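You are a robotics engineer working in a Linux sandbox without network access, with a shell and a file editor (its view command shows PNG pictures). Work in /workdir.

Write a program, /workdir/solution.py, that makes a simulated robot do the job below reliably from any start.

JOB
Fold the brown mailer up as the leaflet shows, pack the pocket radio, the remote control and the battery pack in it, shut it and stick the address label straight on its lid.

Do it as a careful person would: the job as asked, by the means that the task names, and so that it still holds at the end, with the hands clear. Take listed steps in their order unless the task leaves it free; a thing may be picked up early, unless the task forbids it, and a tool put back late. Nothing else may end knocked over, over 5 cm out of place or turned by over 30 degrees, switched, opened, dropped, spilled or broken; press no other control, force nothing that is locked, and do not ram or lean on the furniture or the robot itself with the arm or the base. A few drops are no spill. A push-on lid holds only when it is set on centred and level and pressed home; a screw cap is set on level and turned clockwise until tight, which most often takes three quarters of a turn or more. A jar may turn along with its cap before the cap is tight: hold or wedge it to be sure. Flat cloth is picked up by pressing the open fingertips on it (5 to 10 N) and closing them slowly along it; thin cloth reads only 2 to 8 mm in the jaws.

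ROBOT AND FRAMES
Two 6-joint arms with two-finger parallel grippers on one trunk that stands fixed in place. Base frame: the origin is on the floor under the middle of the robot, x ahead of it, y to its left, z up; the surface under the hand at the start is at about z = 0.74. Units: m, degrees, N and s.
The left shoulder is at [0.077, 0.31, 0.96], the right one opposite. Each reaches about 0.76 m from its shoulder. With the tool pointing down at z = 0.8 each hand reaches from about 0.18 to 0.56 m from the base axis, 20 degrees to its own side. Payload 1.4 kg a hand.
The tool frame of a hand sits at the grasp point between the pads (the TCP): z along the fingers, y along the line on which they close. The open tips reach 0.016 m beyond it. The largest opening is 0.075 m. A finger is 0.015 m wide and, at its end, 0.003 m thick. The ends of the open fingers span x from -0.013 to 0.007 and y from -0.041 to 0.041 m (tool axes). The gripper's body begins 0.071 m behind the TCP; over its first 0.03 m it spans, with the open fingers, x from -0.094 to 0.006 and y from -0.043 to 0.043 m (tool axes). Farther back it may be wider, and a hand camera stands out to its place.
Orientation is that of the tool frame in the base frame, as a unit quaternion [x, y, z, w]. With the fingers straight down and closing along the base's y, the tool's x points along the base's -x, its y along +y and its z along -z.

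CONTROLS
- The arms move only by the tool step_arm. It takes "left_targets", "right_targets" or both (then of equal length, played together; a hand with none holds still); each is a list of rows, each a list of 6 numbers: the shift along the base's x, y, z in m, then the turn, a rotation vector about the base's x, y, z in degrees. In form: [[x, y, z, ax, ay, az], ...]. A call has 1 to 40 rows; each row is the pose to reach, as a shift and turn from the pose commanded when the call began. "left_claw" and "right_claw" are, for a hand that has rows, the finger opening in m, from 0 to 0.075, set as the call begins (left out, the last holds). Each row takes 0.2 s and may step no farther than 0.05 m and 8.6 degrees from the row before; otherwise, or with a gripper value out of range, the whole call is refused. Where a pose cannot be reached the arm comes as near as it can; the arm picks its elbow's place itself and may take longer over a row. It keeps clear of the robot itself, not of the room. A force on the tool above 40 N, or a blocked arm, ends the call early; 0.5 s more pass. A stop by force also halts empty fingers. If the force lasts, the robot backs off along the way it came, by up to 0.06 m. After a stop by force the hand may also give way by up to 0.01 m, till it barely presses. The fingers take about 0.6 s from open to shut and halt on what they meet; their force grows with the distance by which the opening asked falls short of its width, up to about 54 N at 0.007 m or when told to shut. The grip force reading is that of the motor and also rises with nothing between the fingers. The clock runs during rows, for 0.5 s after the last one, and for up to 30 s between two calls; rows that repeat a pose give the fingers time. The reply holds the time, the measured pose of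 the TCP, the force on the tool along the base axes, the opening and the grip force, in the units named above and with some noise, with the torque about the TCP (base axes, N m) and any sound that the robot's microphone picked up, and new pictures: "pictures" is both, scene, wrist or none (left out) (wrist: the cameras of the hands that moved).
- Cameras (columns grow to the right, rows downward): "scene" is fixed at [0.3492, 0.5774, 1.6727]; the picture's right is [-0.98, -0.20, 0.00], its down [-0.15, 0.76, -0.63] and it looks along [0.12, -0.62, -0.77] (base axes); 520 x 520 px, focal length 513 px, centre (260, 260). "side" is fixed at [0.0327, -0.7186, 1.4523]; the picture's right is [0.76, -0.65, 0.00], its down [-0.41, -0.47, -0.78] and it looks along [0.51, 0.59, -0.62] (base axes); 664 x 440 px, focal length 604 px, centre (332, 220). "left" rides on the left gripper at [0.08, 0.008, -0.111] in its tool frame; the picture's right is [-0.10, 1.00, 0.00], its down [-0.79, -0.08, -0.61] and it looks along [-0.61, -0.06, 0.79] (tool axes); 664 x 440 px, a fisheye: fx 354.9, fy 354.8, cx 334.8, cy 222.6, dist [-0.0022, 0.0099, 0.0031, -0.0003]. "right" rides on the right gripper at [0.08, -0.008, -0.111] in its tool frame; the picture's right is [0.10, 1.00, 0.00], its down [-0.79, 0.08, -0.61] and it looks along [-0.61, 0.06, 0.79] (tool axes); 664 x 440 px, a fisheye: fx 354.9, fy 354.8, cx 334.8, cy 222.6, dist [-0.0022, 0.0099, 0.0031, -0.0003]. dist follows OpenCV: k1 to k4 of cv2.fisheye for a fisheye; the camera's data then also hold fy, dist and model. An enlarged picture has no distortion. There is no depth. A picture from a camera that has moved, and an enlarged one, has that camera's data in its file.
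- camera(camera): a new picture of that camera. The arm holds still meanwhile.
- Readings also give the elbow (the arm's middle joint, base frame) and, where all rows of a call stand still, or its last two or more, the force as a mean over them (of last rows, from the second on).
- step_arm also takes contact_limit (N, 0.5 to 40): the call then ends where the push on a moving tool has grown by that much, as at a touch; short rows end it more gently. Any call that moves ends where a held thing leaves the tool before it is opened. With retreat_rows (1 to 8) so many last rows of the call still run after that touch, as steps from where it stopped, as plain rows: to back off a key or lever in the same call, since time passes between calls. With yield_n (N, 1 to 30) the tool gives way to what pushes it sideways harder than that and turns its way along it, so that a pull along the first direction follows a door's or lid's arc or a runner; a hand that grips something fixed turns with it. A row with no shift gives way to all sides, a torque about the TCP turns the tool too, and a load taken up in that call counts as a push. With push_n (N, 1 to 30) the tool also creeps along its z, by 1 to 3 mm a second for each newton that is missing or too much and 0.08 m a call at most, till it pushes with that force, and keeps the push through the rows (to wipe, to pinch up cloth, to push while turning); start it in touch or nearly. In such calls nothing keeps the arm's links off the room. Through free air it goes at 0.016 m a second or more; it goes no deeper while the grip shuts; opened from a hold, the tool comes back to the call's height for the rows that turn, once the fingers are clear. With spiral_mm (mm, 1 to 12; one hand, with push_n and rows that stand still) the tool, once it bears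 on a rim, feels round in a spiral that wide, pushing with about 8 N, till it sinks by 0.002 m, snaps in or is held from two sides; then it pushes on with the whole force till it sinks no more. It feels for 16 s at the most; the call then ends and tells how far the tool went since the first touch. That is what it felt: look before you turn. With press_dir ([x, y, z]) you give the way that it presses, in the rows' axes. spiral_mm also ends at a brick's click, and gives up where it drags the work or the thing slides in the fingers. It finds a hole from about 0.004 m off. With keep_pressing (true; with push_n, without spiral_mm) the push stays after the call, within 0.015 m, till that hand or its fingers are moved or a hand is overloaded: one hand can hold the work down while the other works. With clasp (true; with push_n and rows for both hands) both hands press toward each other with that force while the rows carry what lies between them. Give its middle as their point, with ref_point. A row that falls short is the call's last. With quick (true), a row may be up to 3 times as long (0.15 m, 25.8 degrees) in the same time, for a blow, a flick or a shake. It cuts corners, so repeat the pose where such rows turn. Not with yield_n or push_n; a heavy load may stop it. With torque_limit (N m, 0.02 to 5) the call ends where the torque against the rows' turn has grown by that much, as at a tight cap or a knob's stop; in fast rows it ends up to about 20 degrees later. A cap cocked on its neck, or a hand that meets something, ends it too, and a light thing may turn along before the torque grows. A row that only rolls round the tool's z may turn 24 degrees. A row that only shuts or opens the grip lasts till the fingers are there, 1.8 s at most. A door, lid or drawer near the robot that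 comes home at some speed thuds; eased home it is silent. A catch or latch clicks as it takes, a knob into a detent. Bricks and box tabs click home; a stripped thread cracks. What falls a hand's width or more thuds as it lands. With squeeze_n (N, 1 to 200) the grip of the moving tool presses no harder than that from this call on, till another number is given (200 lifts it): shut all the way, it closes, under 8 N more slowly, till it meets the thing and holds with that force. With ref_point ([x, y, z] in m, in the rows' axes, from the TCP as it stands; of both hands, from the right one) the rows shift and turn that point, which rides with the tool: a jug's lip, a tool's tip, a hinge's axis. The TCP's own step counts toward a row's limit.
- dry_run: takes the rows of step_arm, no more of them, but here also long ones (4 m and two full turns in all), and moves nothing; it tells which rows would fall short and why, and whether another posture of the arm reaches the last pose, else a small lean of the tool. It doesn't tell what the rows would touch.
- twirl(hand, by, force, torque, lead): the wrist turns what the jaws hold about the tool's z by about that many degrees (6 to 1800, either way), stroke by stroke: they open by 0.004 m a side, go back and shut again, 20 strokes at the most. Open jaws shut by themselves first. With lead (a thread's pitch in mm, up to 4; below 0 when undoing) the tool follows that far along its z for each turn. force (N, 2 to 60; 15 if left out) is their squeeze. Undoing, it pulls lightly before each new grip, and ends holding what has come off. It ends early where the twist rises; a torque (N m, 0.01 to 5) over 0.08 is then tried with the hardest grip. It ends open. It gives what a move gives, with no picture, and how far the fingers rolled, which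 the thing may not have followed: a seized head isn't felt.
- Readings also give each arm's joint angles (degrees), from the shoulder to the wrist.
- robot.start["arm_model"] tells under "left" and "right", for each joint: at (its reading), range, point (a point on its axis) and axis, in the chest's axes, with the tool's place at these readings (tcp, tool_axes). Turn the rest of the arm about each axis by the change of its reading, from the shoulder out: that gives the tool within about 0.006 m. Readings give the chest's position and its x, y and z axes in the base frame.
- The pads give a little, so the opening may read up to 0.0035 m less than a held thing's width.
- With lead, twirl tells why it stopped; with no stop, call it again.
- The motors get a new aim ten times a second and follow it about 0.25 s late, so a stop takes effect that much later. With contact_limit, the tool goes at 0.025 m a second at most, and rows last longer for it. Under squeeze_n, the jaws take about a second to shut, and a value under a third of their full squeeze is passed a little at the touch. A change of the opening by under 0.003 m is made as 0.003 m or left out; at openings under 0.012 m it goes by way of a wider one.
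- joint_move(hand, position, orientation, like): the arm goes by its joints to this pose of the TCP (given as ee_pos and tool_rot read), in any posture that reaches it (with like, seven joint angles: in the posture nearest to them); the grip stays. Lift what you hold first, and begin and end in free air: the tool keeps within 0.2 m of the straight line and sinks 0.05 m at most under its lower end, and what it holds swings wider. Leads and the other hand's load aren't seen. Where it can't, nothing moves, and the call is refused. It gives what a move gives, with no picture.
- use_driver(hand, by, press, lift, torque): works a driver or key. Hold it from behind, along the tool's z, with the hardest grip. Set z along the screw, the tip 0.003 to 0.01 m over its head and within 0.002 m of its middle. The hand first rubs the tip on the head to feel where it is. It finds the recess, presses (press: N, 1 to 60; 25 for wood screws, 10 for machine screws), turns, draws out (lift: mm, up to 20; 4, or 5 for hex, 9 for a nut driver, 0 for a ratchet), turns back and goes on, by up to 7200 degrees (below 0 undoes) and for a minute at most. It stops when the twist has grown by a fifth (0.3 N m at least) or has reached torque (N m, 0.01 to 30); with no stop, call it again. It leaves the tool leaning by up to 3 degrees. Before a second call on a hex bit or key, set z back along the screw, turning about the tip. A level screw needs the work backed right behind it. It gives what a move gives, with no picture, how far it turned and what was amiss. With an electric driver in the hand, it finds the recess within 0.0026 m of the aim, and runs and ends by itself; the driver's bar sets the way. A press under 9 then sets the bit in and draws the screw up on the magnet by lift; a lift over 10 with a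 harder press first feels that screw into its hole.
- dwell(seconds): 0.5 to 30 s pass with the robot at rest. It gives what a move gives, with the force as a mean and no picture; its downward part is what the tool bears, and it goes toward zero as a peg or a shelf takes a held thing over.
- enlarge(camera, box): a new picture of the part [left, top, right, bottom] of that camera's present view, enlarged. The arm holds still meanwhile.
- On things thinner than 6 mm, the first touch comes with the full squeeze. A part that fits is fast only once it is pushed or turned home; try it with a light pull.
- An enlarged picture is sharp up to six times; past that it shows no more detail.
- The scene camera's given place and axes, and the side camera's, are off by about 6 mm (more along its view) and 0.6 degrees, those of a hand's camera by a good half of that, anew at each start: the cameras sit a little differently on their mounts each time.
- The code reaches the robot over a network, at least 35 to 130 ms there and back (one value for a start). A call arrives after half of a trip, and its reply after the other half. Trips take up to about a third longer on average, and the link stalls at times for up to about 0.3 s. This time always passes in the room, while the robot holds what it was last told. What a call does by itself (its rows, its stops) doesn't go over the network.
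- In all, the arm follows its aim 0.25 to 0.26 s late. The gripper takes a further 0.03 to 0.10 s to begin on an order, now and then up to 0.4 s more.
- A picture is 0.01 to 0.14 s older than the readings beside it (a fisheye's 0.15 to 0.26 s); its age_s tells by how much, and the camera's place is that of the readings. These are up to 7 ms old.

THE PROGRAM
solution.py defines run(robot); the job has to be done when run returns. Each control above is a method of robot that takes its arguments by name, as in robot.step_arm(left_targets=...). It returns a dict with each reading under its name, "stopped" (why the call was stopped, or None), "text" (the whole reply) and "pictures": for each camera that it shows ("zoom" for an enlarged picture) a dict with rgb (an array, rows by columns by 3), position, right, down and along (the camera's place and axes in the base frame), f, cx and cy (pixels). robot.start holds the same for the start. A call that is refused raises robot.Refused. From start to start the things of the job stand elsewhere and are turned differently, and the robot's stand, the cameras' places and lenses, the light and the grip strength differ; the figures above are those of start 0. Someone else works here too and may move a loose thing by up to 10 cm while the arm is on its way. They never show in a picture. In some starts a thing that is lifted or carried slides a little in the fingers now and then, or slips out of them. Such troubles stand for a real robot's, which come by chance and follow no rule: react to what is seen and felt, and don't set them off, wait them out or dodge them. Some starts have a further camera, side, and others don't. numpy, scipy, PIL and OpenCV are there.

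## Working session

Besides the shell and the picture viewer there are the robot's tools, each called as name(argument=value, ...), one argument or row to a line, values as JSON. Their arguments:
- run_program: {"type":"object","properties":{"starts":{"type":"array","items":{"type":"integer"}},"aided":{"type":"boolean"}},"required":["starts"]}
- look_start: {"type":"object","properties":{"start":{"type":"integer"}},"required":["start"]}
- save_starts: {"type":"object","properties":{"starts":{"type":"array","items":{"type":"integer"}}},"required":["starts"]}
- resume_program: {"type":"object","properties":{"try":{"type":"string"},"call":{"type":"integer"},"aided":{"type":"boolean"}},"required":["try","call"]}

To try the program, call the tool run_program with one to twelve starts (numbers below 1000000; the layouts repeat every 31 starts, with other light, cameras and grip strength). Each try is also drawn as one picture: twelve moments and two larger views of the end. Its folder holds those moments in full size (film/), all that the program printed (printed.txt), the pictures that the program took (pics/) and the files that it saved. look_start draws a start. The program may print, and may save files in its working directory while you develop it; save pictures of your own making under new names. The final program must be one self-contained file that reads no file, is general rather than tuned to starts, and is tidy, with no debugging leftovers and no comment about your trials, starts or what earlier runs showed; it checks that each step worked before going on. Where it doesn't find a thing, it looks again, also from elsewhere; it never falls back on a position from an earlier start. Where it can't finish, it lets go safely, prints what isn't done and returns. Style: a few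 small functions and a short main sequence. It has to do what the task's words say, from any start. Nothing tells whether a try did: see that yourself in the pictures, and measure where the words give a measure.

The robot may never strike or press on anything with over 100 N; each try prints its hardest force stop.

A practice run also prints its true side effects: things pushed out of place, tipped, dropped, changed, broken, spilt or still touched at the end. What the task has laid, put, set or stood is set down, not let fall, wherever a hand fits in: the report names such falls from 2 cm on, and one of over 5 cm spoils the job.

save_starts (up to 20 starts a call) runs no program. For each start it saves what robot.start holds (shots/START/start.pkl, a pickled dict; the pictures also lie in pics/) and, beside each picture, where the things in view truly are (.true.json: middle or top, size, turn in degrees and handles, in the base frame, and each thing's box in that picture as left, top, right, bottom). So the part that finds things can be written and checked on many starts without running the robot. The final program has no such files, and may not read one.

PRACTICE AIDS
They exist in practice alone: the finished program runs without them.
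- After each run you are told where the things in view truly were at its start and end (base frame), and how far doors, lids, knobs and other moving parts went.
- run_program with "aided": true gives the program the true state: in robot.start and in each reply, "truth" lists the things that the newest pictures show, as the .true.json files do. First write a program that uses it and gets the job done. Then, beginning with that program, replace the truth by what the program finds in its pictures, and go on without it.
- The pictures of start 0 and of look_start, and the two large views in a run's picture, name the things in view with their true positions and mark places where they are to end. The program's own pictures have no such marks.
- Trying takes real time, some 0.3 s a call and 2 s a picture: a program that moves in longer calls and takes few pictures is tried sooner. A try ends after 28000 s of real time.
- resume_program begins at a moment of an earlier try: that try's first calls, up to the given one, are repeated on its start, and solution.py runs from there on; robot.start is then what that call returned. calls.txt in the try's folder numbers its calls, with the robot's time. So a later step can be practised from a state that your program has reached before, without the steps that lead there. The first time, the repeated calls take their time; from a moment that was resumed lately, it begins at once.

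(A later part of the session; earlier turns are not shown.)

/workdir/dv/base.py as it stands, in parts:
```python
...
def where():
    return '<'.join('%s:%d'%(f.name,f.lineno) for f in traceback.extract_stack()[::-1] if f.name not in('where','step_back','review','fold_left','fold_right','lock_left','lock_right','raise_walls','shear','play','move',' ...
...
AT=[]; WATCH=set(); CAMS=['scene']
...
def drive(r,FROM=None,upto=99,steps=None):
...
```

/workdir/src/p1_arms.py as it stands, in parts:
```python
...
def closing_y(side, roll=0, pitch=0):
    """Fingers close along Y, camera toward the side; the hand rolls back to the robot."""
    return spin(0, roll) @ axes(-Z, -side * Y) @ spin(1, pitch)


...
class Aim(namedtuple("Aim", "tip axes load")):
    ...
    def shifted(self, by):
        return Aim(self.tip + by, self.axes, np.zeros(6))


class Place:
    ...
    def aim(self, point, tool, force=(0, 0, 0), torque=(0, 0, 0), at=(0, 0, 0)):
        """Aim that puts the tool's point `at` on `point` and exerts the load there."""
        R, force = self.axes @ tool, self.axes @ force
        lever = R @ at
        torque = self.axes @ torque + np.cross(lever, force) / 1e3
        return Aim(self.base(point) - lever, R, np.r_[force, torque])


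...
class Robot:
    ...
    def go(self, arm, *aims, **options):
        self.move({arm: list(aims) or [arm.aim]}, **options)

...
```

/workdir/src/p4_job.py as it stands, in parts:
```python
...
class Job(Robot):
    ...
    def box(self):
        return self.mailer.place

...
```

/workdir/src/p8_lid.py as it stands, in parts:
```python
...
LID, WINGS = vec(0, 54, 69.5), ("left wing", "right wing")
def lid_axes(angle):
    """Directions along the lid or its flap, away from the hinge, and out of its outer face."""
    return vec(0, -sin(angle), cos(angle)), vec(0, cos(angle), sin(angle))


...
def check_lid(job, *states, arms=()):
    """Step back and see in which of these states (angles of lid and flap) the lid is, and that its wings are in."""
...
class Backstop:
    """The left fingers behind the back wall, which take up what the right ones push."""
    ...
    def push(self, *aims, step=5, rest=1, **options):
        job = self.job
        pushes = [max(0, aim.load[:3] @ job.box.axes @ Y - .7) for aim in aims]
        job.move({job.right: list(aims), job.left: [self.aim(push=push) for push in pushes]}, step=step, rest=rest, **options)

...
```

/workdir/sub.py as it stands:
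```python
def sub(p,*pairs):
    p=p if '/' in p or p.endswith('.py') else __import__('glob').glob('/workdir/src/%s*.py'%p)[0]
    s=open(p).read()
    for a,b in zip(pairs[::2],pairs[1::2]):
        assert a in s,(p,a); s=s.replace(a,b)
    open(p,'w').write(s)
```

```bash
cd /workdir; cat src/p8_lid.py | sed -n 1,140p
```

```text
# ---------------------------------------------------------------- the lid

LID, WINGS = vec(0, 54, 69.5), ("left wing", "right wing")


def lid_axes(angle):
    """Directions along the lid or its flap, away from the hinge, and out of its outer face."""
    return vec(0, -sin(angle), cos(angle)), vec(0, cos(angle), sin(angle))


def fold_wings(job):
    """Pinch both wings, turn them in, and lower the lid by them until the side walls keep them folded."""
    lid, start = job.fold["lid"] - 1, {arm: job.fold[arm.name + " wing"] for arm in job.arms}

    def aim(arm, lid, wing, effort=0, back=0, out=0):
        along, outer = lid_axes(lid)
        span = arm.side * X * cos(wing) - outer * sin(wing)
        z, x = -along * cos(28) - span * sin(28), span * cos(28) - along * sin(28)
        torque = np.radians(.085 * lid * X - .094 * wing * arm.side * along)
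        apart = spin(1, arm.side * wing / 12)
        return job.box.aim(LID + arm.side * (87.3 + out) * X + 71 * along + 44 * span - back * z, apart @ axes(z, np.cross(z, x)),
                           -1.5 * effort * Z, effort * torque)

    job.travel({arm: aim(arm, lid, start[arm], back=60, out=40) for arm in job.arms}, claw=40)
    job.both(lambda arm: [aim(arm, lid, start[arm], back=45), aim(arm, lid, start[arm])], step=15)
    job.both(lambda arm: [arm.aim], claw=0, squeeze=25, rest=5)
    if min(arm.opening for arm in job.arms) < 1:
        raise Trouble("the fingers missed a wing")
    job.both(lambda arm: [aim(arm, lid, wing, 1) for wing in np.linspace(start[arm], 96, 9)], rest=1)
    job.both(lambda arm: [aim(arm, angle, 96, 1) for angle in np.linspace(lid, 49, 10)], step=8, rest=12)
    job.both(lambda arm: [aim(arm, angle, wing) for angle, wing in np.linspace((49, 96), (29, 90), 5)], step=8, rest=1)
    job.both(lambda arm: [arm.aim], claw=24, rest=2)
    job.both(lambda arm: [aim(arm, 29, 90, back=40), aim(arm, 29, 90, back=50, out=70)], step=15)
    for name in WINGS:
        job.expect(name, 86, 0)
    check_lid(job, (27, job.fold["flap"]), arms=job.arms)


def check_lid(job, *states, arms=()):
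    """Step back and see in which of these states (angles of lid and flap) the lid is, and that its wings are in."""
    folds = [{"lid": lid, "flap": flap} for lid, flap in states]
    for name, angle in folds[0].items():
        job.expect(name, angle, 10)
    job.step_back(*arms or [job.right], claw=75)
    job.look(*arms or [job.right], or_else=folds[1:] + [dict.fromkeys(WINGS, 55) | {"lid": 12}])
    if min(job.fold[name] for name in WINGS) < 70:
        raise Trouble("a wing sprang out of the mailer")


def come_over(job, aim, claw=0):
    """Bring the right hand in from its side, clear of the lid's edge."""
    job.travel({job.right: aim.shifted(job.box.axes @ (150, 0, 20))}, claw=claw)
    job.go(job.right, aim.shifted(20 * Z), aim)


def press_lid(job, stages, x, pitch):
    """Push the lid down with the shut right fingers, through stages of its angle and the force on it."""
    def aim(angle, push=0, gap=0):
        along, outer = lid_axes(angle)
        return job.box.aim(LID + x * X + 88 * along + (4 + gap) * outer, closing_y(1, 6, pitch), -push * outer)

    come_over(job, aim(job.fold["lid"], gap=25))
    job.go(job.right, *[aim(*stage) for stage in stages], step=8, rest=10)
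    job.go(job.right, *[aim(angle) for angle in np.linspace(stages[-1][0], 60, 4)], aim(58, gap=25), step=12)
    job.go(job.right, job.box.aim((130, -5, 165), closing_y(1, 6, pitch)))


class Backstop:
    """The left fingers behind the back wall, which take up what the right ones push."""

    def __init__(self, job):
        self.job = job
        if job.tip(job.left)[2] > 70:
            job.travel({job.left: self.aim(90, 130, x=-140)}, claw=0)
            job.go(job.left, self.aim(88, 110), self.aim(80, 85), self.aim(72, 50), step=25)
        job.go(job.left, self.aim(), step=5)

    def aim(self, y=58, z=50, push=0, x=0):
        return self.job.box.aim((x, y, z), closing_y(-1, np.interp(z, (50, 110), (-14, -7)), -44), -push * Y)

    def push(self, *aims, step=5, rest=1, **options):
        job = self.job
        pushes = [max(0, aim.load[:3] @ job.box.axes @ Y - .7) for aim in aims]
        job.move({job.right: list(aims), job.left: [self.aim(push=push) for push in pushes]}, step=step, rest=rest, **options)

    def leave(self):
        self.job.go(self.job.left, self.aim(75), self.aim(88, 100, x=-50), self.aim(75, 140, x=-200), step=25)


def on_flap(job, lid, flap, radius, tool, gap, push=0, drag=0, x=-4, at=(0, 0, 0)):
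    """Aim for a point of the right fingers on the outer face of the tuck flap."""
    along, outer = lid_axes(lid + flap)
    return job.box.aim(LID + x * X + 105 * lid_axes(lid)[0] + radius * along + gap * outer, tool, drag * along - push * outer, at=at)


def crease_flap(job):
    """Bear on the flap with the lid down until its crease gives, then push its end in under the lid."""
    def on_face(lid, flap, push=0, gap=3):
        return on_flap(job, lid, flap, 50, closing_y(1, 14, -25), gap, push)

    def at_end(y, z, push=0):
        return job.box.aim((-4, y, z), closing_y(1, 20, -22), (0, push, -push / 10))

    if job.fold["lid"] < 52:
        press_lid(job, [(angle, (angle - 28) / 20) for angle in np.linspace(job.fold["lid"], 87, 8)], 8, -35)
        check_lid(job, (62, job.fold["flap"]))
    stop = Backstop(job)
    come_over(job, on_face(job.fold["lid"], job.fold["flap"], gap=25))
    stop.push(*[on_face(*stage) for stage in ((job.fold["lid"], job.fold["flap"]), (70, 2, 1), (80, 4, 2), (88, 8, 3),
                                              (88, 20, 4), (88, 32, 5), (87, 46, 6))], step=8, rest=8)
    stop.push(on_face(88, 22), on_face(70, 22), on_face(60, 20, gap=15), at_end(-125, 150), step=12)
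    stop.push(at_end(-125, 98), at_end(-108, 98), step=15)
    stop.push(at_end(-100, 94, 5), at_end(-88, 86, 6), at_end(-72, 80, 5.5), at_end(-56, 78, 5), at_end(-42, 78, 4.5),
              at_end(-34, 78, 4.5), rest=8)
    stop.push(at_end(-50, 80, 2), at_end(-75, 95), at_end(-105, 125), step=12)
    job.go(job.right, job.right.aim.shifted(job.box.axes @ (130, 0, 25)))
    check_lid(job, (39, 63), (58, 25))
    if job.fold["flap"] < 50:
        raise Trouble("the flap would not fold")


def tuck_flap(job):
    """With one finger on the flap and the other over the lid, steer the flap's end inside the front wall."""
    def aim(lid, flap, push=0, drag=0, gap=1.4):
        return on_flap(job, lid, flap, 34, closing_y(1, 28, -35), gap, push, drag, 12, (5, 20, 0))

    stop, lid, flap = Backstop(job), job.fold["lid"], job.fold["flap"]
    come_over(job, aim(lid, flap - 13, gap=26), 40)
    stop.push(aim(lid, flap - 5, gap=7), step=12)
    stop.push(aim(lid, flap), aim((lid + 41) / 2, flap + 12, 2), aim(41, 90, 3.5, -1), aim(43, 105, 4.5), aim(45, 120, 5))
    stop.push(aim(55, 120, 5, 1.5), aim(66, 114, 4.5, 2), aim(74, 108, 4.5, 2))
    stop.push(aim(72, 106, gap=6), aim(66, 100, gap=10).shifted(25 * Z), aim(60, 100, gap=10).shifted(50 * Z), step=12)
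    job.go(job.right, job.right.aim.shifted(job.box.axes @ (130, 0, 10)))
    check_lid(job, (62, 105), (45, 65))
    if job.fold["flap"] < 85:
        raise Trouble("the flap did not go in")
    stop.leave()
```

```bash
cd /workdir; n=$(grep -n "STEP 7" runs/127_start3/log.txt | cut -d: -f1); tail -n +$n runs/127_start3/log.txt | sed -E 's/ (fr|ba|[LR](frea|baea|ou|to|in))=[^ ]*//g; s/<shut:[0-9]+//' | cut -c1-190 | head -75
```

```text
STEP 7 shut
  #423 t679 shift_box:1399 L[-140    2  100]>[-140    0  100] o0.0 f[0 0 0] s2 R[140   2 100]>[140   1  99] o0.0 f[ 0  1 -1] s1   
  #424 t681 shift_box:1400 L[-102    2   36]>[-103   -1   35] o0.0 f[ 9  2 -2] s7 R[102   2  36]>[100   2  37] o0.0 f[-6 -2  1] s7   
  #425 t684 shift_box:1402 L[-102    2   36]>[-100   -8   33] o0.0 f[ 8  3 -2] s8 R[102   2  36]>[102   5  37] o0.0 f[-6 -1  2] s7   
  #426 t686 shift_box:1403 L[-140    2  100]>[-139    2  101] o0.0 f[-1 -2  2] s2 R[140   2 100]>[141   2 101] o0.0 f[ 1 -1  0] s4   
  #427 t688 shift_box:1404 L[-190  -35  150]>[-189  -36  148] o74.8 f[-1  0  1] s4 R[190 -35 150]>[192 -36 149] o75.1 f[-1  0  0] s3   
LOOK 39 #429 shift_box:1404 m0.88 0.4s [415.   0. -90.] > [412.8  -0.2 -87.2] err [ 2.8 -1.2 -0.2] li=3>5(?)~0
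  #430 t692 fold_wings:1551 L[-199   46  193]>[-199   45  193] o39.8 f[0 0 0] s5 R[199  46 193]>[200  45 192] o40.1 f[0 0 0] s7   
  #431 t694 fold_wings:1552 L[-131   49  140]>[-132   46  140] o39.8 f[ 0  0 -1] s1 R[131  49 140]>[132  48 140] o40.1 f[0 0 0] s2   
  #432 t698 fold_wings:1553 L[-131   49  140]>[-132   47  138] o2.0 f[ 0 -1  1] s2 R[131  49 140]>[132  48 138] o2.4 f[0 0 0] s2   
  #433 t702 fold_wings:1556 L[-83   6 137]>[-85   8 137] o3.4 f[ 1 -1 -2] s2 R[ 83   6 137]>[ 85   7 137] o3.7 f[-1 -1 -2] s3   
  #434 t707 fold_wings:1557 L[-83 -28  83]>[-80 -30  85] o3.4 f[ 1  3 -2] s4 R[ 83 -28  83]>[ 81 -29  86] o3.4 f[-1  3 -2] s5   
  #435 t709 fold_wings:1558 L[-87 -19 110]>[-84 -20 111] o3.4 f[ 1  3 -3] s2 R[ 87 -19 110]>[ 86 -19 111] o3.4 f[-1  3 -3] s0   
  #436 t710 fold_wings:1559 L[-87 -19 110]>[-87 -19 111] o24.1 f[ 1  1 -1] s2 R[ 87 -19 110]>[ 88 -18 112] o23.5 f[ 0  1 -1] s1   
  #437 t712 fold_wings:1560 L[-157  -61  137]>[-155  -60  139] o24.1 f[0 0 0] s2 R[157 -61 137]>[157 -62 136] o23.5 f[ 0 -2  1] s3   
  #438 t715 check_lid:1571<fold_wings:1563 L[-190  -35  150]>[-190  -35  149] o75.1 f[-1 -1  1] s1 R[190 -35 150]>[191 -36 150] o74.8 f[0 0 0] s3   
LOOK 40 #440 check_lid:1572<fold_wings:1563 m0.89 0.7s [412.8  -0.2 -87.2] > [411.7  -1.3 -86.7] err [ 0.7 -1.3  0.3] li=27>31(?)~0 fl=0>-3(?)~1 Lwi=86>86(86)~3 Rwi=86>86(85)~3
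  #441 t719 come_over:1579<press_lid:1589<crease_flap:1632 R[158  34 180]>[159  32 178] o0.0 f[0 0 1] s3   
  #442 t721 come_over:1580<press_lid:1589<crease_flap:1632 R[  8  34 160]>[ 10  32 161] o0.0 f[ 0  0 -1] s1   
  #443 t727 press_lid:1590<crease_flap:1632 R[  8 -34  78]>[  5 -25  82] o0.0 f[ 2 -3 -2] s4   
  #444 t730 press_lid:1591<crease_flap:1632 R[  8  -5 141]>[  8  -5 140] o0.0 f[0 0 0] s3   
  #445 t731 press_lid:1592<crease_flap:1632 R[130  -5 165]>[131  -3 163] o0.0 f[0 0 1] s2   
  #446 t735 check_lid:1571<crease_flap:1633 R[190 -35 150]>[191 -37 148] o75.1 f[0 0 0] s2   
LOOK 41 #447 check_lid:1572<crease_flap:1633 m0.96 0.4s [411.7  -1.3 -86.7] > [410.3  -0.9 -87.5] err [ 1.3 -0.9 -0.5] li=62>66(?)~0 fl=-3>5(?)~1 Lwi=86>86(89)~14 Rwi=86>86(89)~15
  #448 t738 __init__:1601<crease_flap:1634 L[-140   90  130]>[-139   89  131] o0.0 f[0 0 0] s8   
  #449 t741 __init__:1602<crease_flap:1634 L[ 0 72 50]>[ 1 72 51] o0.0 f[0 0 1] s2   
  #450 t742 __init__:1603<crease_flap:1634 L[ 0 58 50]>[-1 58 47] o0.0 f[0 0 0] s5   
  #451 t746 come_over:1579<crease_flap:1635 R[146 -81 172]>[148 -82 172] o0.0 f[0 0 0] s2   
  #452 t748 come_over:1580<crease_flap:1635 R[ -4 -81 152]>[ -3 -82 153] o0.0 f[-1  1 -1] s2   
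  #453 t754 push:1611<crease_flap:1636 R[ -4 -89  43]>[ -3 -86  48] o0.0 f[-2  6 -9] s11 L[ 0 58 50]>[ 0 56 48] o0.0 f[-1 -3  1] s2   
  #454 t757 push:1611<crease_flap:1638 R[  -4 -125  150]>[  -3 -125  150] o0.0 f[0 0 0] s2 L[ 0 58 50]>[ 0 58 48] o0.0 f[-1 -1  1] s1   
  #455 t759 push:1611<crease_flap:1639 R[  -4 -108   98]>[  -2 -109   97] o0.0 f[0 0 0] s2 L[ 0 58 50]>[ 0 58 48] o0.0 f[-1 -1  1] s1   
  #456 t765 push:1611<crease_flap:1640 R[ -4 -34  78]>[  4 -31  77] o0.0 f[-2  5 -1] s5 L[ 0 58 50]>[ 2 59 51] o0.0 f[-1 -5  1] s4   
  #457 t768 push:1611<crease_flap:1642 R[  -4 -105  125]>[  -2 -105  125] o0.0 f[0 0 1] s3 L[ 0 58 50]>[ 2 60 52] o0.0 f[-1 -1  0] s3   
  #458 t769 crease_flap:1643 R[ 126 -105  150]>[ 126 -105  150] o0.0 f[ 1 -1  1] s2   
  #459 t773 check_lid:1571<crease_flap:1644 R[190 -35 150]>[191 -34 151] o74.8 f[-1  0 -1] s2   
LOOK 42 #460 check_lid:1572<crease_flap:1644 m0.96 0.5s [410.3  -0.9 -87.5] > [412.4  -5.1 -84.5] err [ 1.4 -2.1 -0.5] li=39>44(42)~0 fl=63>66(?)~1 Lwi=86>86(88)~15 Rwi=86>86(88)~14
  #461 t774 __init__:1603<tuck_flap:1654 L[ 0 58 50]>[ 1 59 48] o0.0 f[-1  0  1] s8   
  #462 t778 come_over:1579<tuck_flap:1655 R[158 -40 198]>[159 -41 199] o39.8 f[-1  1 -2] s2   
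  #463 t780 come_over:1580<tuck_flap:1655 R[  8 -40 178]>[  9 -39 177] o39.8 f[0 0 0] s2   
  #464 t781 push:1611<tuck_flap:1656 R[  8 -37 155]>[ 10 -38 153] o39.8 f[0 0 0] s1 L[ 0 58 50]>[ 1 59 48] o0.0 f[-1  0  0] s5   
  #465 t784 push:1611<tuck_flap:1657 R[  8 -14 123]>[ 11 -12 125] o39.8 f[-2  6 -3] s7 L[ 0 58 50]>[ 1 57 48] o0.0 f[-2 -5  1] s3   
  #466 t787 push:1611<tuck_flap:1658 R[  8 -31  76]>[ 11 -15  89] o40.1 f[-2  4 -5] s5 L[ 0 58 50]>[ 1 57 49] o0.0 f[-2 -4  1] s5   
  #467 t790 push:1611<tuck_flap:1659 R[  8 -42 155]>[  9 -42 156] o39.8 f[ 0 -1  0] s2 L[ 0 58 50]>[ 1 58 51] o0.0 f[0 0 0] s1   
  #468 t791 tuck_flap:1660 R[138 -42 165]>[140 -42 166] o39.8 f[ 0  0 -1] s5   
  #469 t795 check_lid:1571<tuck_flap:1661 R[190 -37 150]>[191 -37 149] o74.8 f[0 0 1] s3   
LOOK 43 #470 check_lid:1572<tuck_flap:1661 m0.95 0.5s [412.4  -5.1 -84.5] > [405.1  -7.1 -83.1] err [ 3.1 -2.1 -0.1] li=62>56(54)~0 fl=105>74(?)~1 Lwi=86>86(88)~14 Rwi=86>86(88)~15
PRINT shut: the flap did not go in
  #471 t797 withdraw:1802 L[ 0 65 50]>[ 1 66 51] o20.1 f[0 0 0] s0   
  #472 t799 withdraw:1802 L[-17  70  77]>[-17  70  75] o20.1 f[0 0 1] s1   
  #473 t800 withdraw:1802 L[-31  74  91]>[-31  73  89] o20.1 f[0 0 1] s1   
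  #474 t801 withdraw:1802 L[-31  74 136]>[-31  73 134] o20.1 f[-1  0  1] s1   
  #475 t803 withdraw:1802 L[-31  74 181]>[-30  75 182] o20.1 f[0 0 0] s2   
  #476 t806  L[-191  -29  150]>[-192  -29  150] o75.1 f[ 1  0 -1] s2 R[189 -41 150]>[190 -41 148] o74.8 f[ 1 -1  1] s3   
LOOK 44 #478  m0.93 0.3s [405.1  -7.1 -83.1] > [402.   -6.  -83.1] err [ 2.  -1.  -0.1] li=56>55(?)~0 fl=74>74(?)~1 Lwi=86>86(88)~14 Rwi=86>86(88)~15
  #479 t810 __init__:1601<tuck_flap:1654 L[-140   90  130]>[-140   89  129] o0.0 f[0 0 0] s2   
  #480 t812 __init__:1602<tuck_flap:1654 L[ 0 72 50]>[ 2 72 52] o0.0 f[0 0 0] s1   
  #481 t813 __init__:1603<tuck_flap:1654 L[ 0 58 50]>[ 0 58 47] o0.0 f[-1  0  1] s1   
  #482 t817 come_over:1579<tuck_flap:1655 R[158 -57 171]>[159 -57 171] o40.8 f[ 0  1 -1] s3   
  #483 t819 come_over:1580<tuck_flap:1655 R[  8 -57 151]>[  8 -59 151] o40.8 f[-1  2 -2] s2   
  #484 t820 push:1611<tuck_flap:1656 R[  8 -48 129]>[ 10 -50 127] o40.8 f[-1  1 -1] s2 L[ 0 58 50]>[ 0 58 47] o0.0 f[-1  0  1] s1   
  #485 t824 push:1611<tuck_flap:1657 R[  8 -14 123]>[ 13 -13 123] o41.1 f[-3  8 -4] s8 L[ 0 58 50]>[ 1 57 48] o0.0 f[-2 -5  1] s4   
  #486 t827 push:1611<tuck_flap:1658 R[  8 -31  76]>[ 12 -15  90] o39.4 f[-2  5 -6] s5 L[ 0 58 50]>[ 1 56 48] o0.0 f[-2 -4  1] s2   
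  #487 t829 push:1611<tuck_flap:1659 R[  8 -42 155]>[  9 -42 156] o39.1 f[ 1 -1  1] s2 L[ 0 58 50]>[ 0 57 48] o0.0 f[-2 -1  1] s2   
  #488 t831 tuck_flap:1660 R[138 -42 165]>[140 -42 167] o39.1 f[-1  1 -2] s3   
  #489 t835 check_lid:1571<tuck_flap:1661 R[189 -41 150]>[190 -41 149] o75.1 f[0 0 0] s3   
LOOK 45 #490 check_lid:1572<tuck_flap:1661 m0.93 0.5s [402.   -6.  -83.1] > [392.6  -8.2 -80.1] err [ 4.6 -1.2 -0.1] li=62>52(51)~0 fl=105>77(?)~1 Lwi=86>86(88)~14 Rwi=86>86(88)~14
PRINT shut: the flap did not go in
  #491 t837 withdraw:1802 L[ 3 68 50]>[ 3 66 49] o20.1 f[-1  0  1] s2   
  #492 t838 withdraw:1802 L[-15  73  77]>[-15  73  75] o20.1 f[-1  0  1] s1   
  #493 t839 withdraw:1802 L[-28  77  91]>[-28  77  89] o20.1 f[0 0 1] s1   
  #494 t841 withdraw:1802 L[-28  77 136]>[-29  77 134] o20.1 f[0 0 1] s2   
  #495 t842 withdraw:1802 L[-28  77 181]>[-29  77 178] o20.1 f[-1  0  1] s2   
  #496 t845  L[-192  -19  150]>[-191  -20  149] o74.8 f[-2  0  2] s2 R[186 -51 150]>[188 -50 149] o75.1 f[0 0 0] s3   
LOOK 46 #498  m0.95 0.3s [392.6  -8.2 -80.1] > [391.   -8.  -79.9] err [ 3.  -1.   0.1] li=52>52(?)~0 fl=77>76(?)~1 Lwi=86>86(88)~14 Rwi=86>86(88)~14
```

```bash
cd /workdir; grep MARK runs/127_start3/log.txt; cat dv/w.py; cat lw; sed -n 140,170p src/p8_lid.py
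```

```text
MARK 1 call 30 t 39.9 real 43 pics 18
MARK 2 call 170 t 278.9 real 222 pics 44
MARK 3 call 205 t 348.9 real 283 pics 49
MARK 4 call 240 t 421.1 real 345 pics 54
MARK 5 call 291 t 497.6 real 420 pics 58
MARK 6 call 331 t 556.4 real 478 pics 61
MARK 7 call 422 t 676.5 real 561 pics 81
def attempt(job,step,_a=attempt):
    return step(job)
def watch(job):
    job.link.truth={}; last=job.link.last; job.link.camera(camera='side'); job.link.last=last; T=job.link.truth; m=T.get('brown mailer'); l=T.get('address label')
    if m and l: B=Place(m['centre'][0]*1e3,m['centre'][1]*1e3,m['yaw']); log('    W',B.pose,B.local(np.array(l['centre'])*1e3),l['yaw']-m['yaw'],l.get('tilt'),l.get('foot_top_z'))
WATCH={'dab','lift_off'}
def run(r): drive(r,FROM='123',steps=[lay_label,press_label])
#!/usr/bin/env python3
# ./lw RUN_startN a b : moves with the watch lines merged
import re,sys,glob
L=open(glob.glob('/workdir/runs/%s*/log.txt'%sys.argv[1])[0]).read().split('\n'); a,b=map(int,sys.argv[2:4]); out=[]; n=0
for l in L:
    if l.startswith('  #'): n=int(l.split()[0][1:])
    if not a<=n<=b: continue
    l2=re.sub(r' o[\d.]+',lambda m:m[0] if float(m[0][2:])>.05 and float(m[0][2:])<15 else '',re.sub(r'<[a-z_]*:[0-9]*','',re.sub(' +',' ',l))).replace('[ ','[').replace(' ]',']').replace('. ',' ').replace('.]',']')
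    if l.startswith('  #'): out.append(re.sub(r' t\d+','',l2))
    elif l.startswith('    W'): out[-1]+='|'+l2[3:]
    elif l.startswith('LOOK'): out.append(re.sub(r' \w+=(-?\d+)>\1\([^)]*\)~\d+','',l2))
    else: out.append(l2)
print('\n'.join(o[:230] for o in out))


def shut(job):
    """Fold the wings in, crease and tuck the flap, and press the lid home."""
    if min(job.fold[name] for name in WINGS) < 70:
        shift_box(job, (max(415, job.edge + 75), 0, -90))
        fold_wings(job)
    if job.fold["flap"] < 50:
        crease_flap(job)
    if job.fold["flap"] < 85:
        tuck_flap(job)
    press_lid(job, [(job.fold["lid"], 0), (80, 2), (90, 3), (90, 10)], 0, -25)
    check_lid(job, (91, 89), (62, 105), (50, 65), arms=job.arms)
    if job.fold["lid"] < 86:
        raise Trouble("the lid does not stay shut")
    job.expect("lid", 91, 0)
    job.expect("flap", 89, 0)


# ---------------------------------------------------------------- the label

PEEL = (10, 0), (20, 2), (25, 10), (25, 20), (25, 35), (15, 55), (0, 100)      # tilt and lift
LABEL_SPOT = vec(20, 0, 70.5)


def corner_aim(job, arm, pitch, tilt=0, up=0, back=0):
    """Aim for the fingers at the label's free corner, tilted about a line across the label."""
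    turn = spin(1, -arm.side * tilt)
    return job.label.place.aim(turn @ (22 * arm.side, -33 - back, 6) + (20 * arm.side, 0, 75 + up),
                               turn @ closing_y(-arm.side, 68, pitch))
```

```bash
cd /workdir; cat > dv/w.py <<'E'
def attempt(job,step,_a=attempt):
    return step(job)
_push=Backstop.push
def dpush(s,*aims,**k):
    if 'tuck_flap' not in where(): return _push(s,*aims,**k)
    for a in aims: _push(s,a,**k)
Backstop.push=dpush
CAMS[:]=['scene','side']; AT[:]=['tuck flap']
WATCH={'tuck_flap'}
def run(r): drive(r,FROM='127',steps=[shut])
E
./b w
```

```text
1943 solution.py
```

resume_program(
  try="127_start3",
  call=422,
  aided=true,
)

```text
start 3: the program ran to its end; ended at 827 s after 84 calls; force stops 0; side effects: none; picture: runs/128_start3/film.png
truly, at the start (base frame, m): brown mailer middle [0.389, -0.014, 0.741], turned -63.0 degrees; pocket radio middle [0.342, 0.296, 0.748], turned -126.0 degrees; brown mailer inside top [0.392, -0.012, 0.743], turned -63.0 degrees; remote control middle [0.447, 0.323, 0.748], turned -91.0 degrees; battery pack middle [0.548, 0.296, 0.748], turned -84.0 degrees; address label middle [0.487, -0.308, 0.815], turned -94.0 degrees; brown mailer left inner wall middle [0.295, 0.17, 0.741], turned to 0.0 degrees (shut 90.0, open 0.0); brown mailer left wall top middle [0.311, 0.137, 0.741], turned to 0.0 degrees (shut 90.0, open 0.0); brown mailer left outer wall middle [0.328, 0.104, 0.741], turned to -0.0 degrees (shut 90.0, open 0.0); brown mailer left back ear middle [0.412, 0.131, 0.741], turned to 0.0 degrees (shut 90.0, open 0.0); brown mailer left front ear middle [0.258, 0.052, 0.741], turned to -0.0 degrees (shut 90.0, open 0.0); brown mailer left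 lid wing middle [0.493, 0.165, 0.741], turned to 0.0 degrees (shut 90.0, open 0.0); label feeder middle [0.525, -0.31, 0.777], turned -94.0 degrees; duster middle [0.495, -0.572, 0.761], its own corners [[0.571, -0.52, 0.741], [0.575, -0.598, 0.741], [0.419, -0.607, 0.741], [0.524, -0.53, 0.768]], 23% lying open; brown mailer back wall middle [0.467, 0.026, 0.741], turned to -0.0 degrees (shut 90.0, open 0.0); brown mailer right front ear middle [0.366, -0.159, 0.741], turned to -0.0 degrees (shut 90.0, open 0.0)
truly, at the end (base frame, m): brown mailer middle [0.403, -0.005, 0.741], turned -85.0 degrees; pocket radio middle [0.41, -0.003, 0.751], turned 96.0 degrees; brown mailer inside top [0.407, -0.005, 0.743], turned -85.0 degrees; remote control middle [0.411, -0.004, 0.767], turned -86.0 degrees; battery pack middle [0.41, 0.0, 0.782], turned -86.0 degrees; address label middle [0.487, -0.308, 0.815], turned -94.0 degrees; brown mailer right wall top middle [0.411, -0.1, 0.81], turned to 86.1 degrees (shut 90.0, open 0.0); brown mailer left wall top middle [0.395, 0.089, 0.81], turned to 85.3 degrees (shut 90.0, open 0.0); brown mailer right outer wall middle [0.412, -0.104, 0.776], turned to 89.6 degrees (shut 90.0, open 0.0); brown mailer left front ear middle [0.364, 0.087, 0.774], turned to 89.5 degrees (shut 90.0, open 0.0); brown mailer left outer wall middle [0.394, 0.093, 0.776], turned to 89.6 degrees (shut 90.0, open 0.0); brown mailer right lid wing middle [0.412, -0.092, 0.782], turned to 89.1 degrees (shut 90.0, open 0.0); brown mailer right inner wall middle [0.411, -0.096, 0.777], turned to 93.2 degrees (shut 90.0, open 0.0); brown mailer left lid wing middle [0.397, 0.082, 0.782], turned to 89.1 degrees (shut 90.0, open 0.0); brown mailer left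 inner wall middle [0.395, 0.086, 0.777], turned to 94.1 degrees (shut 90.0, open 0.0); brown mailer right back ear middle [0.441, -0.098, 0.774], turned to 89.5 degrees (shut 90.0, open 0.0)
truly, parts that move: brown mailer left inner wall turns from 90 (shut) to 0 (open) degrees: 0 at the start, -0.4 to 110 on the way, 94.1 at the end; brown mailer left wall top turns from 90 (shut) to 0 (open) degrees: 0 at the start, -0.5 to 98.5 on the way, 85.3 at the end; brown mailer left outer wall turns from 90 (shut) to 0 (open) degrees: -0 at the start, -0 to 90.4 on the way, 89.6 at the end; brown mailer left back ear turns from 90 (shut) to 0 (open) degrees: 0 at the start, 0 to 143.3 on the way, 89.5 at the end; brown mailer left front ear turns from 90 (shut) to 0 (open) degrees: -0 at the start, -78.9 to 164.6 on the way, 89.5 at the end; brown mailer left lid wing turns from 90 (shut) to 0 (open) degrees: 0 at the start, 0 to 102.5 on the way, 89.1 at the end; brown mailer back wall turns from 90 (shut) to 0 (open) degrees: -0 at the start, -0.2 to 110.7 on the way, 91.1 at the end; brown mailer right front ear turns from 90 (shut) to 0 (open) degrees: -0 at the start, -78.9 to 163.8 on the way, 89.5 at the end
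all done 506 calls
```

```bash
cd /workdir; ./lw 128_start3 460 510 | sed -E 's/ (fr|ba|[LR](frea|baea|ou|to|in))=[^ ]*//g; s/ L\[0 58 50\]//; s/ [LR]wi=[^ ]*//g'
```

```text
 #461 __init__:1603>[2 59 48] f[-2 -1 1] s1 |li=44 [1 -1 -0]
 #463 come_over:1579 R[158 -43 195]>[159 -44 195] f[-1 2 -1] s3 |li=44 [1 -1 -0]
 #465 come_over:1580 R[8 -43 175]>[8 -43 175] f[0 0 -1] s2 |tufl@[-0.2 -48.2 134] fl=66 li=44 [1 -1 -0]
 #467 push:1611 R[8 -40 151]>[9 -40 150] f[0 1 -1] s1>[2 59 48] f[-2 -1 1] s3 |tufl@[-0.2 -48.2 134] fl=66 li=44 [1 -1 -0]
 #469 push:1611 R[8 -37 143]>[9 -39 143] f[-1 2 -2] s2>[2 59 48] f[-2 -1 1] s3 |tufl@[-0.2 -48.2 129] fl=74 li=45 [1 -1 -0]
 #471 push:1611 R[8 -32 141]>[10 -35 136] f[0 2 -1] s5>[1 58 50] f[-1 -1 0] s2 |tufl@[-0 -46.2 123] fl=83 li=46 [1 -1 -0]
 #473 push:1611 R[8 -25 139]>[11 -29 133] f[0 4 -1] s5>[2 58 50] f[-2 -3 1] s2 |tufl@[-0.4 -42.2 119] fl=92 li=46 [1 -1 -1]
 #475 push:1611 R[8 -21 130]>[11 -22 128] f[-1 6 -4] s4>[2 58 50] f[-1 -4 1] s6 |tufl@[0.3 -35.2 115] fl=107 li=46 [1 -1 -1]
 #477 push:1611 R[8 -14 123]>[11 -13 125] f[-2 8 -4] s5>[2 57 50] f[-2 -5 1] s6 |tufl@[0.1 -28.2 112] fl=122 li=46 [1 -1 -1]
 #479 push:1611 R[8 -20 108]>[14 -17 109] f[-2 7 -4] s5>[2 57 50] f[-2 -5 1] s6 |tufl@[0.5 -33.2 98] fl=123 li=55 [1 -1 -1]
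 #481 push:1611 R[8 -27 90]>[13 -19 96] f[-3 6 -5] s6>[2 57 50] f[-2 -4 1] s3 |tufl@[0.4 -34.2 87] fl=127 li=62 [1 -1 -1]
 #483 push:1611 R[8 -31 76]>[12 -17 86] f[-2 4 -4] s6>[2 57 50] f[-1 -4 1] s3 |tufl@[0.5 -33.2 77] fl=132 li=69 [1 -1 -1]
 #485 push:1611 R[8 -37 80]>[8 -26 88] f[0 -3 1] s3>[1 58 51] f[-1 -1 0] s6 |tufl@[-0.6 -34.1 78] fl=131 li=69 [7 -1 -1]
 #487 push:1611 R[8 -44 119]>[9 -43 118] f[1 -1 1] s3>[1 58 51] f[0 0 0] s1 |tufl@[0.2 -43.2 93] fl=108 li=59 [10 -1 -0]
 #489 push:1611 R[8 -42 155]>[8 -42 155] f[1 -1 1] s2>[1 58 51] f[0 0 0] s0 |tufl@[0.2 -43.2 93] li=59 fl=108 [10 -1 -0]
 #491 tuck_flap:1660 R[138 -42 165]>[140 -42 166] f[0 1 -1] s4 |tufl@[0.2 -43.2 93] li=59 fl=108 [10 -1 -0]
 #493 check_lid:1571 R[190 -35 150]>[192 -35 150] f[-1 0 -1] s3 |tufl@[0.2 -43.2 93] li=59 fl=108 [10 -1 -0]
LOOK 4 #495 check_lid:1572 m0.96 0.5s [413.3 -6.1 -85.4] > [407.5 -6.2 -84.9] err [4.5 -1.2 0.1] li=62>61(59)~1 fl=105>104(108)~2
 #496 leave:1614 L[-200 75 140]>[-201 72 134] f[-1 0 2] s4 |[5 -1 0]
 #498 come_over:1579 R[150 -9 158]>[150 -9 159] f[0 1 -1] s1 
 #499 come_over:1580 R[0 -9 138]>[0 -9 139] f[0 0 -1] s4 
 #500 press_lid:1590 R[0 -34 74]>[1 -32 72] f[1 -2 -8] s11 
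 #501 press_lid:1591 R[0 -5 141]>[1 -6 141] f[0 0 0] s4 
 #502 press_lid:1592 R[130 -5 165]>[131 -5 164] f[0 1 0] s3 
 #503 check_lid:1571 L[-190 -35 150]>[-189 -36 150] f[-1 0 1] s3 R[190 -35 150]>[192 -35 148] f[0 0 0] s3 
LOOK 5 #505 check_lid:1572 m0.88 1.2s [407.5 -6.2 -84.9] > [407.1 -7.2 -85.1] err [4.1 -2.2 -0.1] li=91>113(?)~0
MARK 8 call 506 t 826.8 real 107 pics 27
PRINT all done 506 calls
```

```bash
cd /workdir; cat > /tmp/e.py <<'E'
from sub import sub
sub('p8','''    stop, lid, flap = Backstop(job), job.fold["lid"], job.fold["flap"]
''','''    def on_lid(lid, radius, roll, push, down):
        along, outer = lid_axes(lid)
        return job.box.aim(LID + 12 * X + radius * along + 2 * outer, closing_y(1, roll, -35), (0, push, -down), at=(5, -20, 0))

    stop, lid, flap = Backstop(job), job.fold["lid"], job.fold["flap"]
''','''    stop.push(aim(55, 120, 5, 1.5), aim(66, 114, 4.5, 2), aim(74, 108, 4.5, 2))
    stop.push(aim(72, 106, gap=6), aim(66, 100, gap=10).shifted(25 * Z), aim(60, 100, gap=10).shifted(50 * Z), step=12)
    job.go(job.right, job.right.aim.shifted(job.box.axes @ (130, 0, 10)))
    check_lid(job, (62, 105), (45, 65))
''','''    stop.push(aim(55, 120, 5, 1.5), aim(64, 116, 4, 2), on_lid(72, 66, 20, 2.5, 4), on_lid(80, 73, 12, 0, 4),
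              on_lid(87, 78, 4, 0, 5), rest=3)
    stop.push(on_lid(85, 78, 4, 0, 0), on_lid(85, 82, 4, 0, 0).shifted(25 * Z), step=8)
    job.go(job.right, *[job.right.aim.shifted(job.box.axes @ (x, 0, 50)) for x in (0, 130)])
    check_lid(job, (84, 93), (62, 105), (45, 65))
''')
E
python3 /tmp/e.py; ./b w; cat dr; sed -n 1,80p dry.py
```

```text
1948 solution.py
#!/bin/bash
# dry run over all layouts on both cores, merged
cd /workdir; python3 dry.py $(seq 0 2 30) -dump0 "$@" > /tmp/d0 2>&1 & python3 dry.py $(seq 1 2 29) -dump1 "$@" > /tmp/d1 2>&1; wait; cat /tmp/d0 /tmp/d1
python3 - "$@" <<'PY'
import pickle,sys
R={}
for k in '01':
    for key,d in pickle.load(open('/tmp/dry'+k+'.pkl','rb')).items(): R.setdefault(key,{}).update(d)
opt=[a[1:] for a in sys.argv[1:] if a not in('-pose','-late','-later')]; M={}
for (w,what),d in R.items():
    if opt and not any(o in w for o in opt): continue
    v=sorted(d.items(),key=lambda x:x[1]); M.setdefault(w,[]).append('%s n%d %s'%(what,len(v),' '.join('%d:%d'%x for x in v[:2])))
for w,m in M.items(): print(w,' | '.join(m))
PY
"""offline dry run with ideal arms: reach and clearance over the layouts.  dry.py [-v] [layouts]"""
import sys,traceback,collections
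from dev import *
import dev
from scipy.spatial import cKDTree
G=dev.__dict__
def boxpts(lo,hi,d=6):
    g=[np.linspace(a,b,max(2,int((b-a)/d)+1)) for a,b in zip(lo,hi)]; P=np.stack(np.meshgrid(*g),-1).reshape(-1,3)
    return P[((P<=np.array(lo)+1e-6)|(P>=np.array(hi)-1e-6)).any(1)]
_F=[]
for z in np.arange(16,-58,-4.):
    x0=np.interp(-z,[-16,0,20,35,45,50,60],[-6,-24,-43,-58,-75,-93,-93]); t=np.interp(-z,[-16,10,55],[2.5,5,22])
    _F+=[(x,y,z-16) for x in np.linspace(x0,5.5,max(2,int((5.5-x0)/6))) for y in (0,t)]
_F=np.array(_F); _A=np.radians(np.arange(0,360,24))
_B=np.r_[boxpts((-97,-48,-101),(6,48,-76),10),[(-44.4+30*np.cos(t),30*np.sin(t),z) for t in _A for z in np.arange(-215,-100,12)]]
_K=np.r_[boxpts((66,-13,-150),(94,13,-122),9),[(x,0,-136) for x in range(-18,70,8)]]
_MOT=np.array([(x,r*np.cos(t),r*np.sin(t)) for t in _A for x in np.arange(-92,31,12) for r in ((30,15) if x==-92 else (30,))])
_J4=np.array([(32*np.cos(t),y,32*np.sin(t)) for t in _A for y in np.arange(-36,37,12)]+[(25*np.cos(t),25*np.sin(t),z) for t in _A for z in range(0,70,15)])
_FA=np.array([(30*np.cos(t),30*np.sin(t),z) for t in _A for z in range(20,250,16)])
def cloud(arm,q,w):
    C=arm.links(arm.bent(q)); p,R=C[-1]; f=_F+Y*max(w,0)/2; T=lambda P,k:P@C[k][1].T+C[k][0]
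    return T(np.r_[f,f*(1,-1,1)],4),T(np.r_[_B,_K-8*arm.side*Y],4),np.r_[T(_MOT,3),T(_J4,2),T(_FA,1)]
_PP={}
for n,(_,_,_,P) in mailer_panels().items():
    P=np.array(P,np.float32); lo,hi=P.min(0),P.max(0); g=np.stack(np.meshgrid(np.arange(lo[0],hi[0],4),np.arange(lo[1],hi[1],4)),-1).reshape(-1,2)
    g=g[[cv2.pointPolygonTest(P,(float(x),float(y)),False)>=0 for x,y in g]]
    E=np.concatenate([np.linspace(a,b,int(np.linalg.norm(b-a)/3)+2) for a,b in zip(P,np.roll(P,-1,0))]); g=np.r_[g,E]; _PP[n]=np.c_[g,np.zeros(len(g))]
def card(sheet):
    s=copy.copy(sheet); s.owner=np.concatenate([[k]*len(p) for k,p in enumerate(_PP.values())]); P=s.posed(s.state,np.concatenate(list(_PP.values())))[0]; return P,s.owner
import copy
NAMES=list(_PP); SZ={'remote control':(124,38,16),'pocket radio':(90,54,16),'battery pack':(52,30,16)}
def where(): return '<'.join('%s:%d'%(f.name,f.lineno) for f in traceback.extract_stack()[::-1] if f.name not in('where','fold_left','fold_right','raise_walls','shear','play','move','go','both','travel','press','step_back','let_go','review','<lambda>','attempt') and '/src/' in f.filename)
REP=collections.defaultdict(dict)
def note(w,what,v): d=REP[w,what]; d[N]=min(d.get(N,999),round(v))
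def play(job,rows,options):
    w=where(); st=[f.name for f in traceback.extract_stack()]; free='travel' in st or getattr(job,'check',0)
    for a in rows:
        m=a.margin(*rows[a])
        if m<4: note(w,a.name[0]+' margin',m)
        if m<.5: note(w,'q',int(np.argmin(np.min([np.minimum(a.joints(x)-JOINT_RANGE[:,0],JOINT_RANGE[:,1]-a.joints(x)) for x in rows[a]],0)))+1)
    job.rows+=len(next(iter(rows.values()))); job.calls+=1
    for a in job.arms:
        if a.name+'_claw' in options:
            c=options[a.name+'_claw']*1e3; a.opening=c if c>0 else job.shut_on(a,st)
    P,own=card(job.mailer); T=cKDTree(P)
    O={'feeder':job.label.place.base(boxpts((-60,-21,0),(60,100,75),10))} if not getattr(job,'no_feeder',0) else {}
    for n,s in SZ.items():
        if n in job.items: O[n.split()[-1]]=job.items[n].place.base(boxpts((-s[0]/2,-s[1]/2,0),(s[0]/2,s[1]/2,16),8))
    O={k:cKDTree(v) for k,v in O.items()}
    for k,t in O.items():
        d=t.query(P[P[:,2]<TABLE+(80 if k=='feeder' else 20)],distance_upper_bound=30)[0].min()
        if d<6 and job.calls>job.calls0: note(w.split('<')[-1].split(':')[0],'card:'+k,d)
    n=len(next(iter(rows.values())))
    for i in sorted({*range(0,n,2),n-1}):
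        for a in rows:
            q=a.joints(rows[a][i]); a.aim=rows[a][i]
            if not np.isnan(q).any(): a.q=q
        C={a:cloud(a,a.q,a.opening) for a in job.arms}
        for a in rows:
            for nm,g,lim in zip(('fing','hand','arm'),C[a],(4,8,10)):
                nm=a.name[0]+nm
                if nm[1:]!='fing' or free:
                    d,j=T.query(g,distance_upper_bound=20)
                    if d.min()<lim: note(w,nm+':'+NAMES[own[j[d.argmin()]]],d.min())
                    if g[:,2].min()-TABLE<lim: note(w,nm+':table',g[:,2].min()-TABLE)
                for k,t in O.items():
                    d=t.query(g,distance_upper_bound=30)[0].min()
                    if d<12 and not(nm[1:]=='fing' and ('pack' in w or 'label' in w or 'pick' in w)): note(w,nm+':'+k,d)
                d=np.linalg.norm(np.maximum(0,np.c_[g[:,0]-143,abs(g[:,2]-830)-20]),axis=1).min()
                if d<32: note(w,nm+':body',d)
                h=g[g[:,2]<950]
                if len(h) and np.linalg.norm(h[:,:2]-a.shoulder[:2],axis=1).min()<135: note(w,nm+':shoulder',np.linalg.norm(h[:,:2]-a.shoulder[:2],axis=1).min())
                if g[g[:,2]<TABLE+200,0].max(initial=0)>max(650,D['brown mailer']['centre'][0]*1e3+300): note(w,nm+':leaflet',0)
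        d=cKDTree(np.vstack(C[job.left])).query(np.vstack(C[job.right]),distance_upper_bound=60)[0].min()
        if d<40: note(w,'LR',d)
    for a in rows: a.read=a.told=a.links(a.q)[-1]; a.strain=0
Robot.play=play; Robot.settle=lambda *a,**k:None; Arm.force=lambda s:np.zeros(3)
Job.look=lambda job,*a,**k:None; Job.ear_angle=lambda *a:82
Job.shut_on=lambda job,a,st:60 if 'pry_front' in st else 0 if 'press' in st else 8.5 if {'seat_tabs','hold_side','roll_inner'}&set(st) else 2
G['View']=lambda *a:None; G['calibrate']=lambda *a:None; G['table_edge']=lambda v:EDGE; G['search']=G['fit']=G['spot_in']=lambda *a,**k:1
```

resume_program(
  try="127_start3",
  call=422,
  aided=true,
)

```text
start 3: the program ran to its end; ended at 831 s after 86 calls; force stops 0; side effects: none; picture: runs/129_start3/film.png
truly, at the start (base frame, m): brown mailer middle [0.389, -0.014, 0.741], turned -63.0 degrees; pocket radio middle [0.342, 0.296, 0.748], turned -126.0 degrees; brown mailer inside top [0.392, -0.012, 0.743], turned -63.0 degrees; remote control middle [0.447, 0.323, 0.748], turned -91.0 degrees; battery pack middle [0.548, 0.296, 0.748], turned -84.0 degrees; address label middle [0.487, -0.308, 0.815], turned -94.0 degrees; brown mailer left inner wall middle [0.295, 0.17, 0.741], turned to 0.0 degrees (shut 90.0, open 0.0); brown mailer left wall top middle [0.311, 0.137, 0.741], turned to 0.0 degrees (shut 90.0, open 0.0); brown mailer left outer wall middle [0.328, 0.104, 0.741], turned to -0.0 degrees (shut 90.0, open 0.0); brown mailer left back ear middle [0.412, 0.131, 0.741], turned to 0.0 degrees (shut 90.0, open 0.0); brown mailer left front ear middle [0.258, 0.052, 0.741], turned to -0.0 degrees (shut 90.0, open 0.0); brown mailer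 left lid wing middle [0.493, 0.165, 0.741], turned to 0.0 degrees (shut 90.0, open 0.0); label feeder middle [0.525, -0.31, 0.777], turned -94.0 degrees; duster middle [0.495, -0.572, 0.761], its own corners [[0.571, -0.52, 0.741], [0.575, -0.598, 0.741], [0.419, -0.607, 0.741], [0.524, -0.53, 0.768]], 23% lying open; brown mailer back wall middle [0.467, 0.026, 0.741], turned to -0.0 degrees (shut 90.0, open 0.0); brown mailer right front ear middle [0.366, -0.159, 0.741], turned to -0.0 degrees (shut 90.0, open 0.0)
truly, at the end (base frame, m): brown mailer middle [0.405, -0.004, 0.741], turned -86.0 degrees; pocket radio middle [0.413, 0.0, 0.751], turned 95.0 degrees; brown mailer inside top [0.409, -0.003, 0.743], turned -86.0 degrees; remote control middle [0.413, -0.002, 0.767], turned -87.0 degrees; battery pack middle [0.414, 0.001, 0.782], turned -88.0 degrees; address label middle [0.487, -0.308, 0.815], turned -94.0 degrees; brown mailer right wall top middle [0.411, -0.099, 0.81], turned to 86.1 degrees (shut 90.0, open 0.0); brown mailer left wall top middle [0.399, 0.091, 0.81], turned to 85.2 degrees (shut 90.0, open 0.0); brown mailer right outer wall middle [0.411, -0.102, 0.776], turned to 89.6 degrees (shut 90.0, open 0.0); brown mailer left outer wall middle [0.398, 0.095, 0.776], turned to 89.6 degrees (shut 90.0, open 0.0); brown mailer right lid wing middle [0.412, -0.091, 0.782], turned to 89.1 degrees (shut 90.0, open 0.0); brown mailer right inner wall middle [0.411, -0.095, 0.777], turned to 93.3 degrees (shut 90.0, open 0.0); brown mailer left lid wing middle [0.401, 0.084, 0.782], turned to 89.1 degrees (shut 90.0, open 0.0); brown mailer left inner wall middle [0.399, 0.088, 0.777], turned to 94.1 degrees (shut 90.0, open 0.0); label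 feeder middle [0.525, -0.31, 0.777], turned -94.0 degrees; brown mailer lid middle [0.405, -0.004, 0.807], turned to 91.4 degrees (shut 90.0, open 0.0)
truly, parts that move: brown mailer left inner wall turns from 90 (shut) to 0 (open) degrees: 0 at the start, 0 to 94.1 on the way, 94.1 at the end; brown mailer left wall top turns from 90 (shut) to 0 (open) degrees: 0 at the start, 0 to 85.3 on the way, 85.2 at the end; brown mailer left outer wall turns from 90 (shut) to 0 (open) degrees: -0 at the start, -0 to 90.4 on the way, 89.6 at the end; brown mailer left back ear turns from 90 (shut) to 0 (open) degrees: 0 at the start, 0 to 0 on the way, 0 at the end; brown mailer left front ear turns from 90 (shut) to 0 (open) degrees: -0 at the start, -0 to -0 on the way, -0 at the end; brown mailer left lid wing turns from 90 (shut) to 0 (open) degrees: 0 at the start, 0 to 102.5 on the way, 89.1 at the end; brown mailer back wall turns from 90 (shut) to 0 (open) degrees: -0 at the start, -0 to 91.1 on the way, 91.1 at the end; brown mailer right front ear turns from 90 (shut) to 0 (open) degrees: -0 at the start, -0 to 90 on the way, 89.5 at the end
all done 508 calls
```

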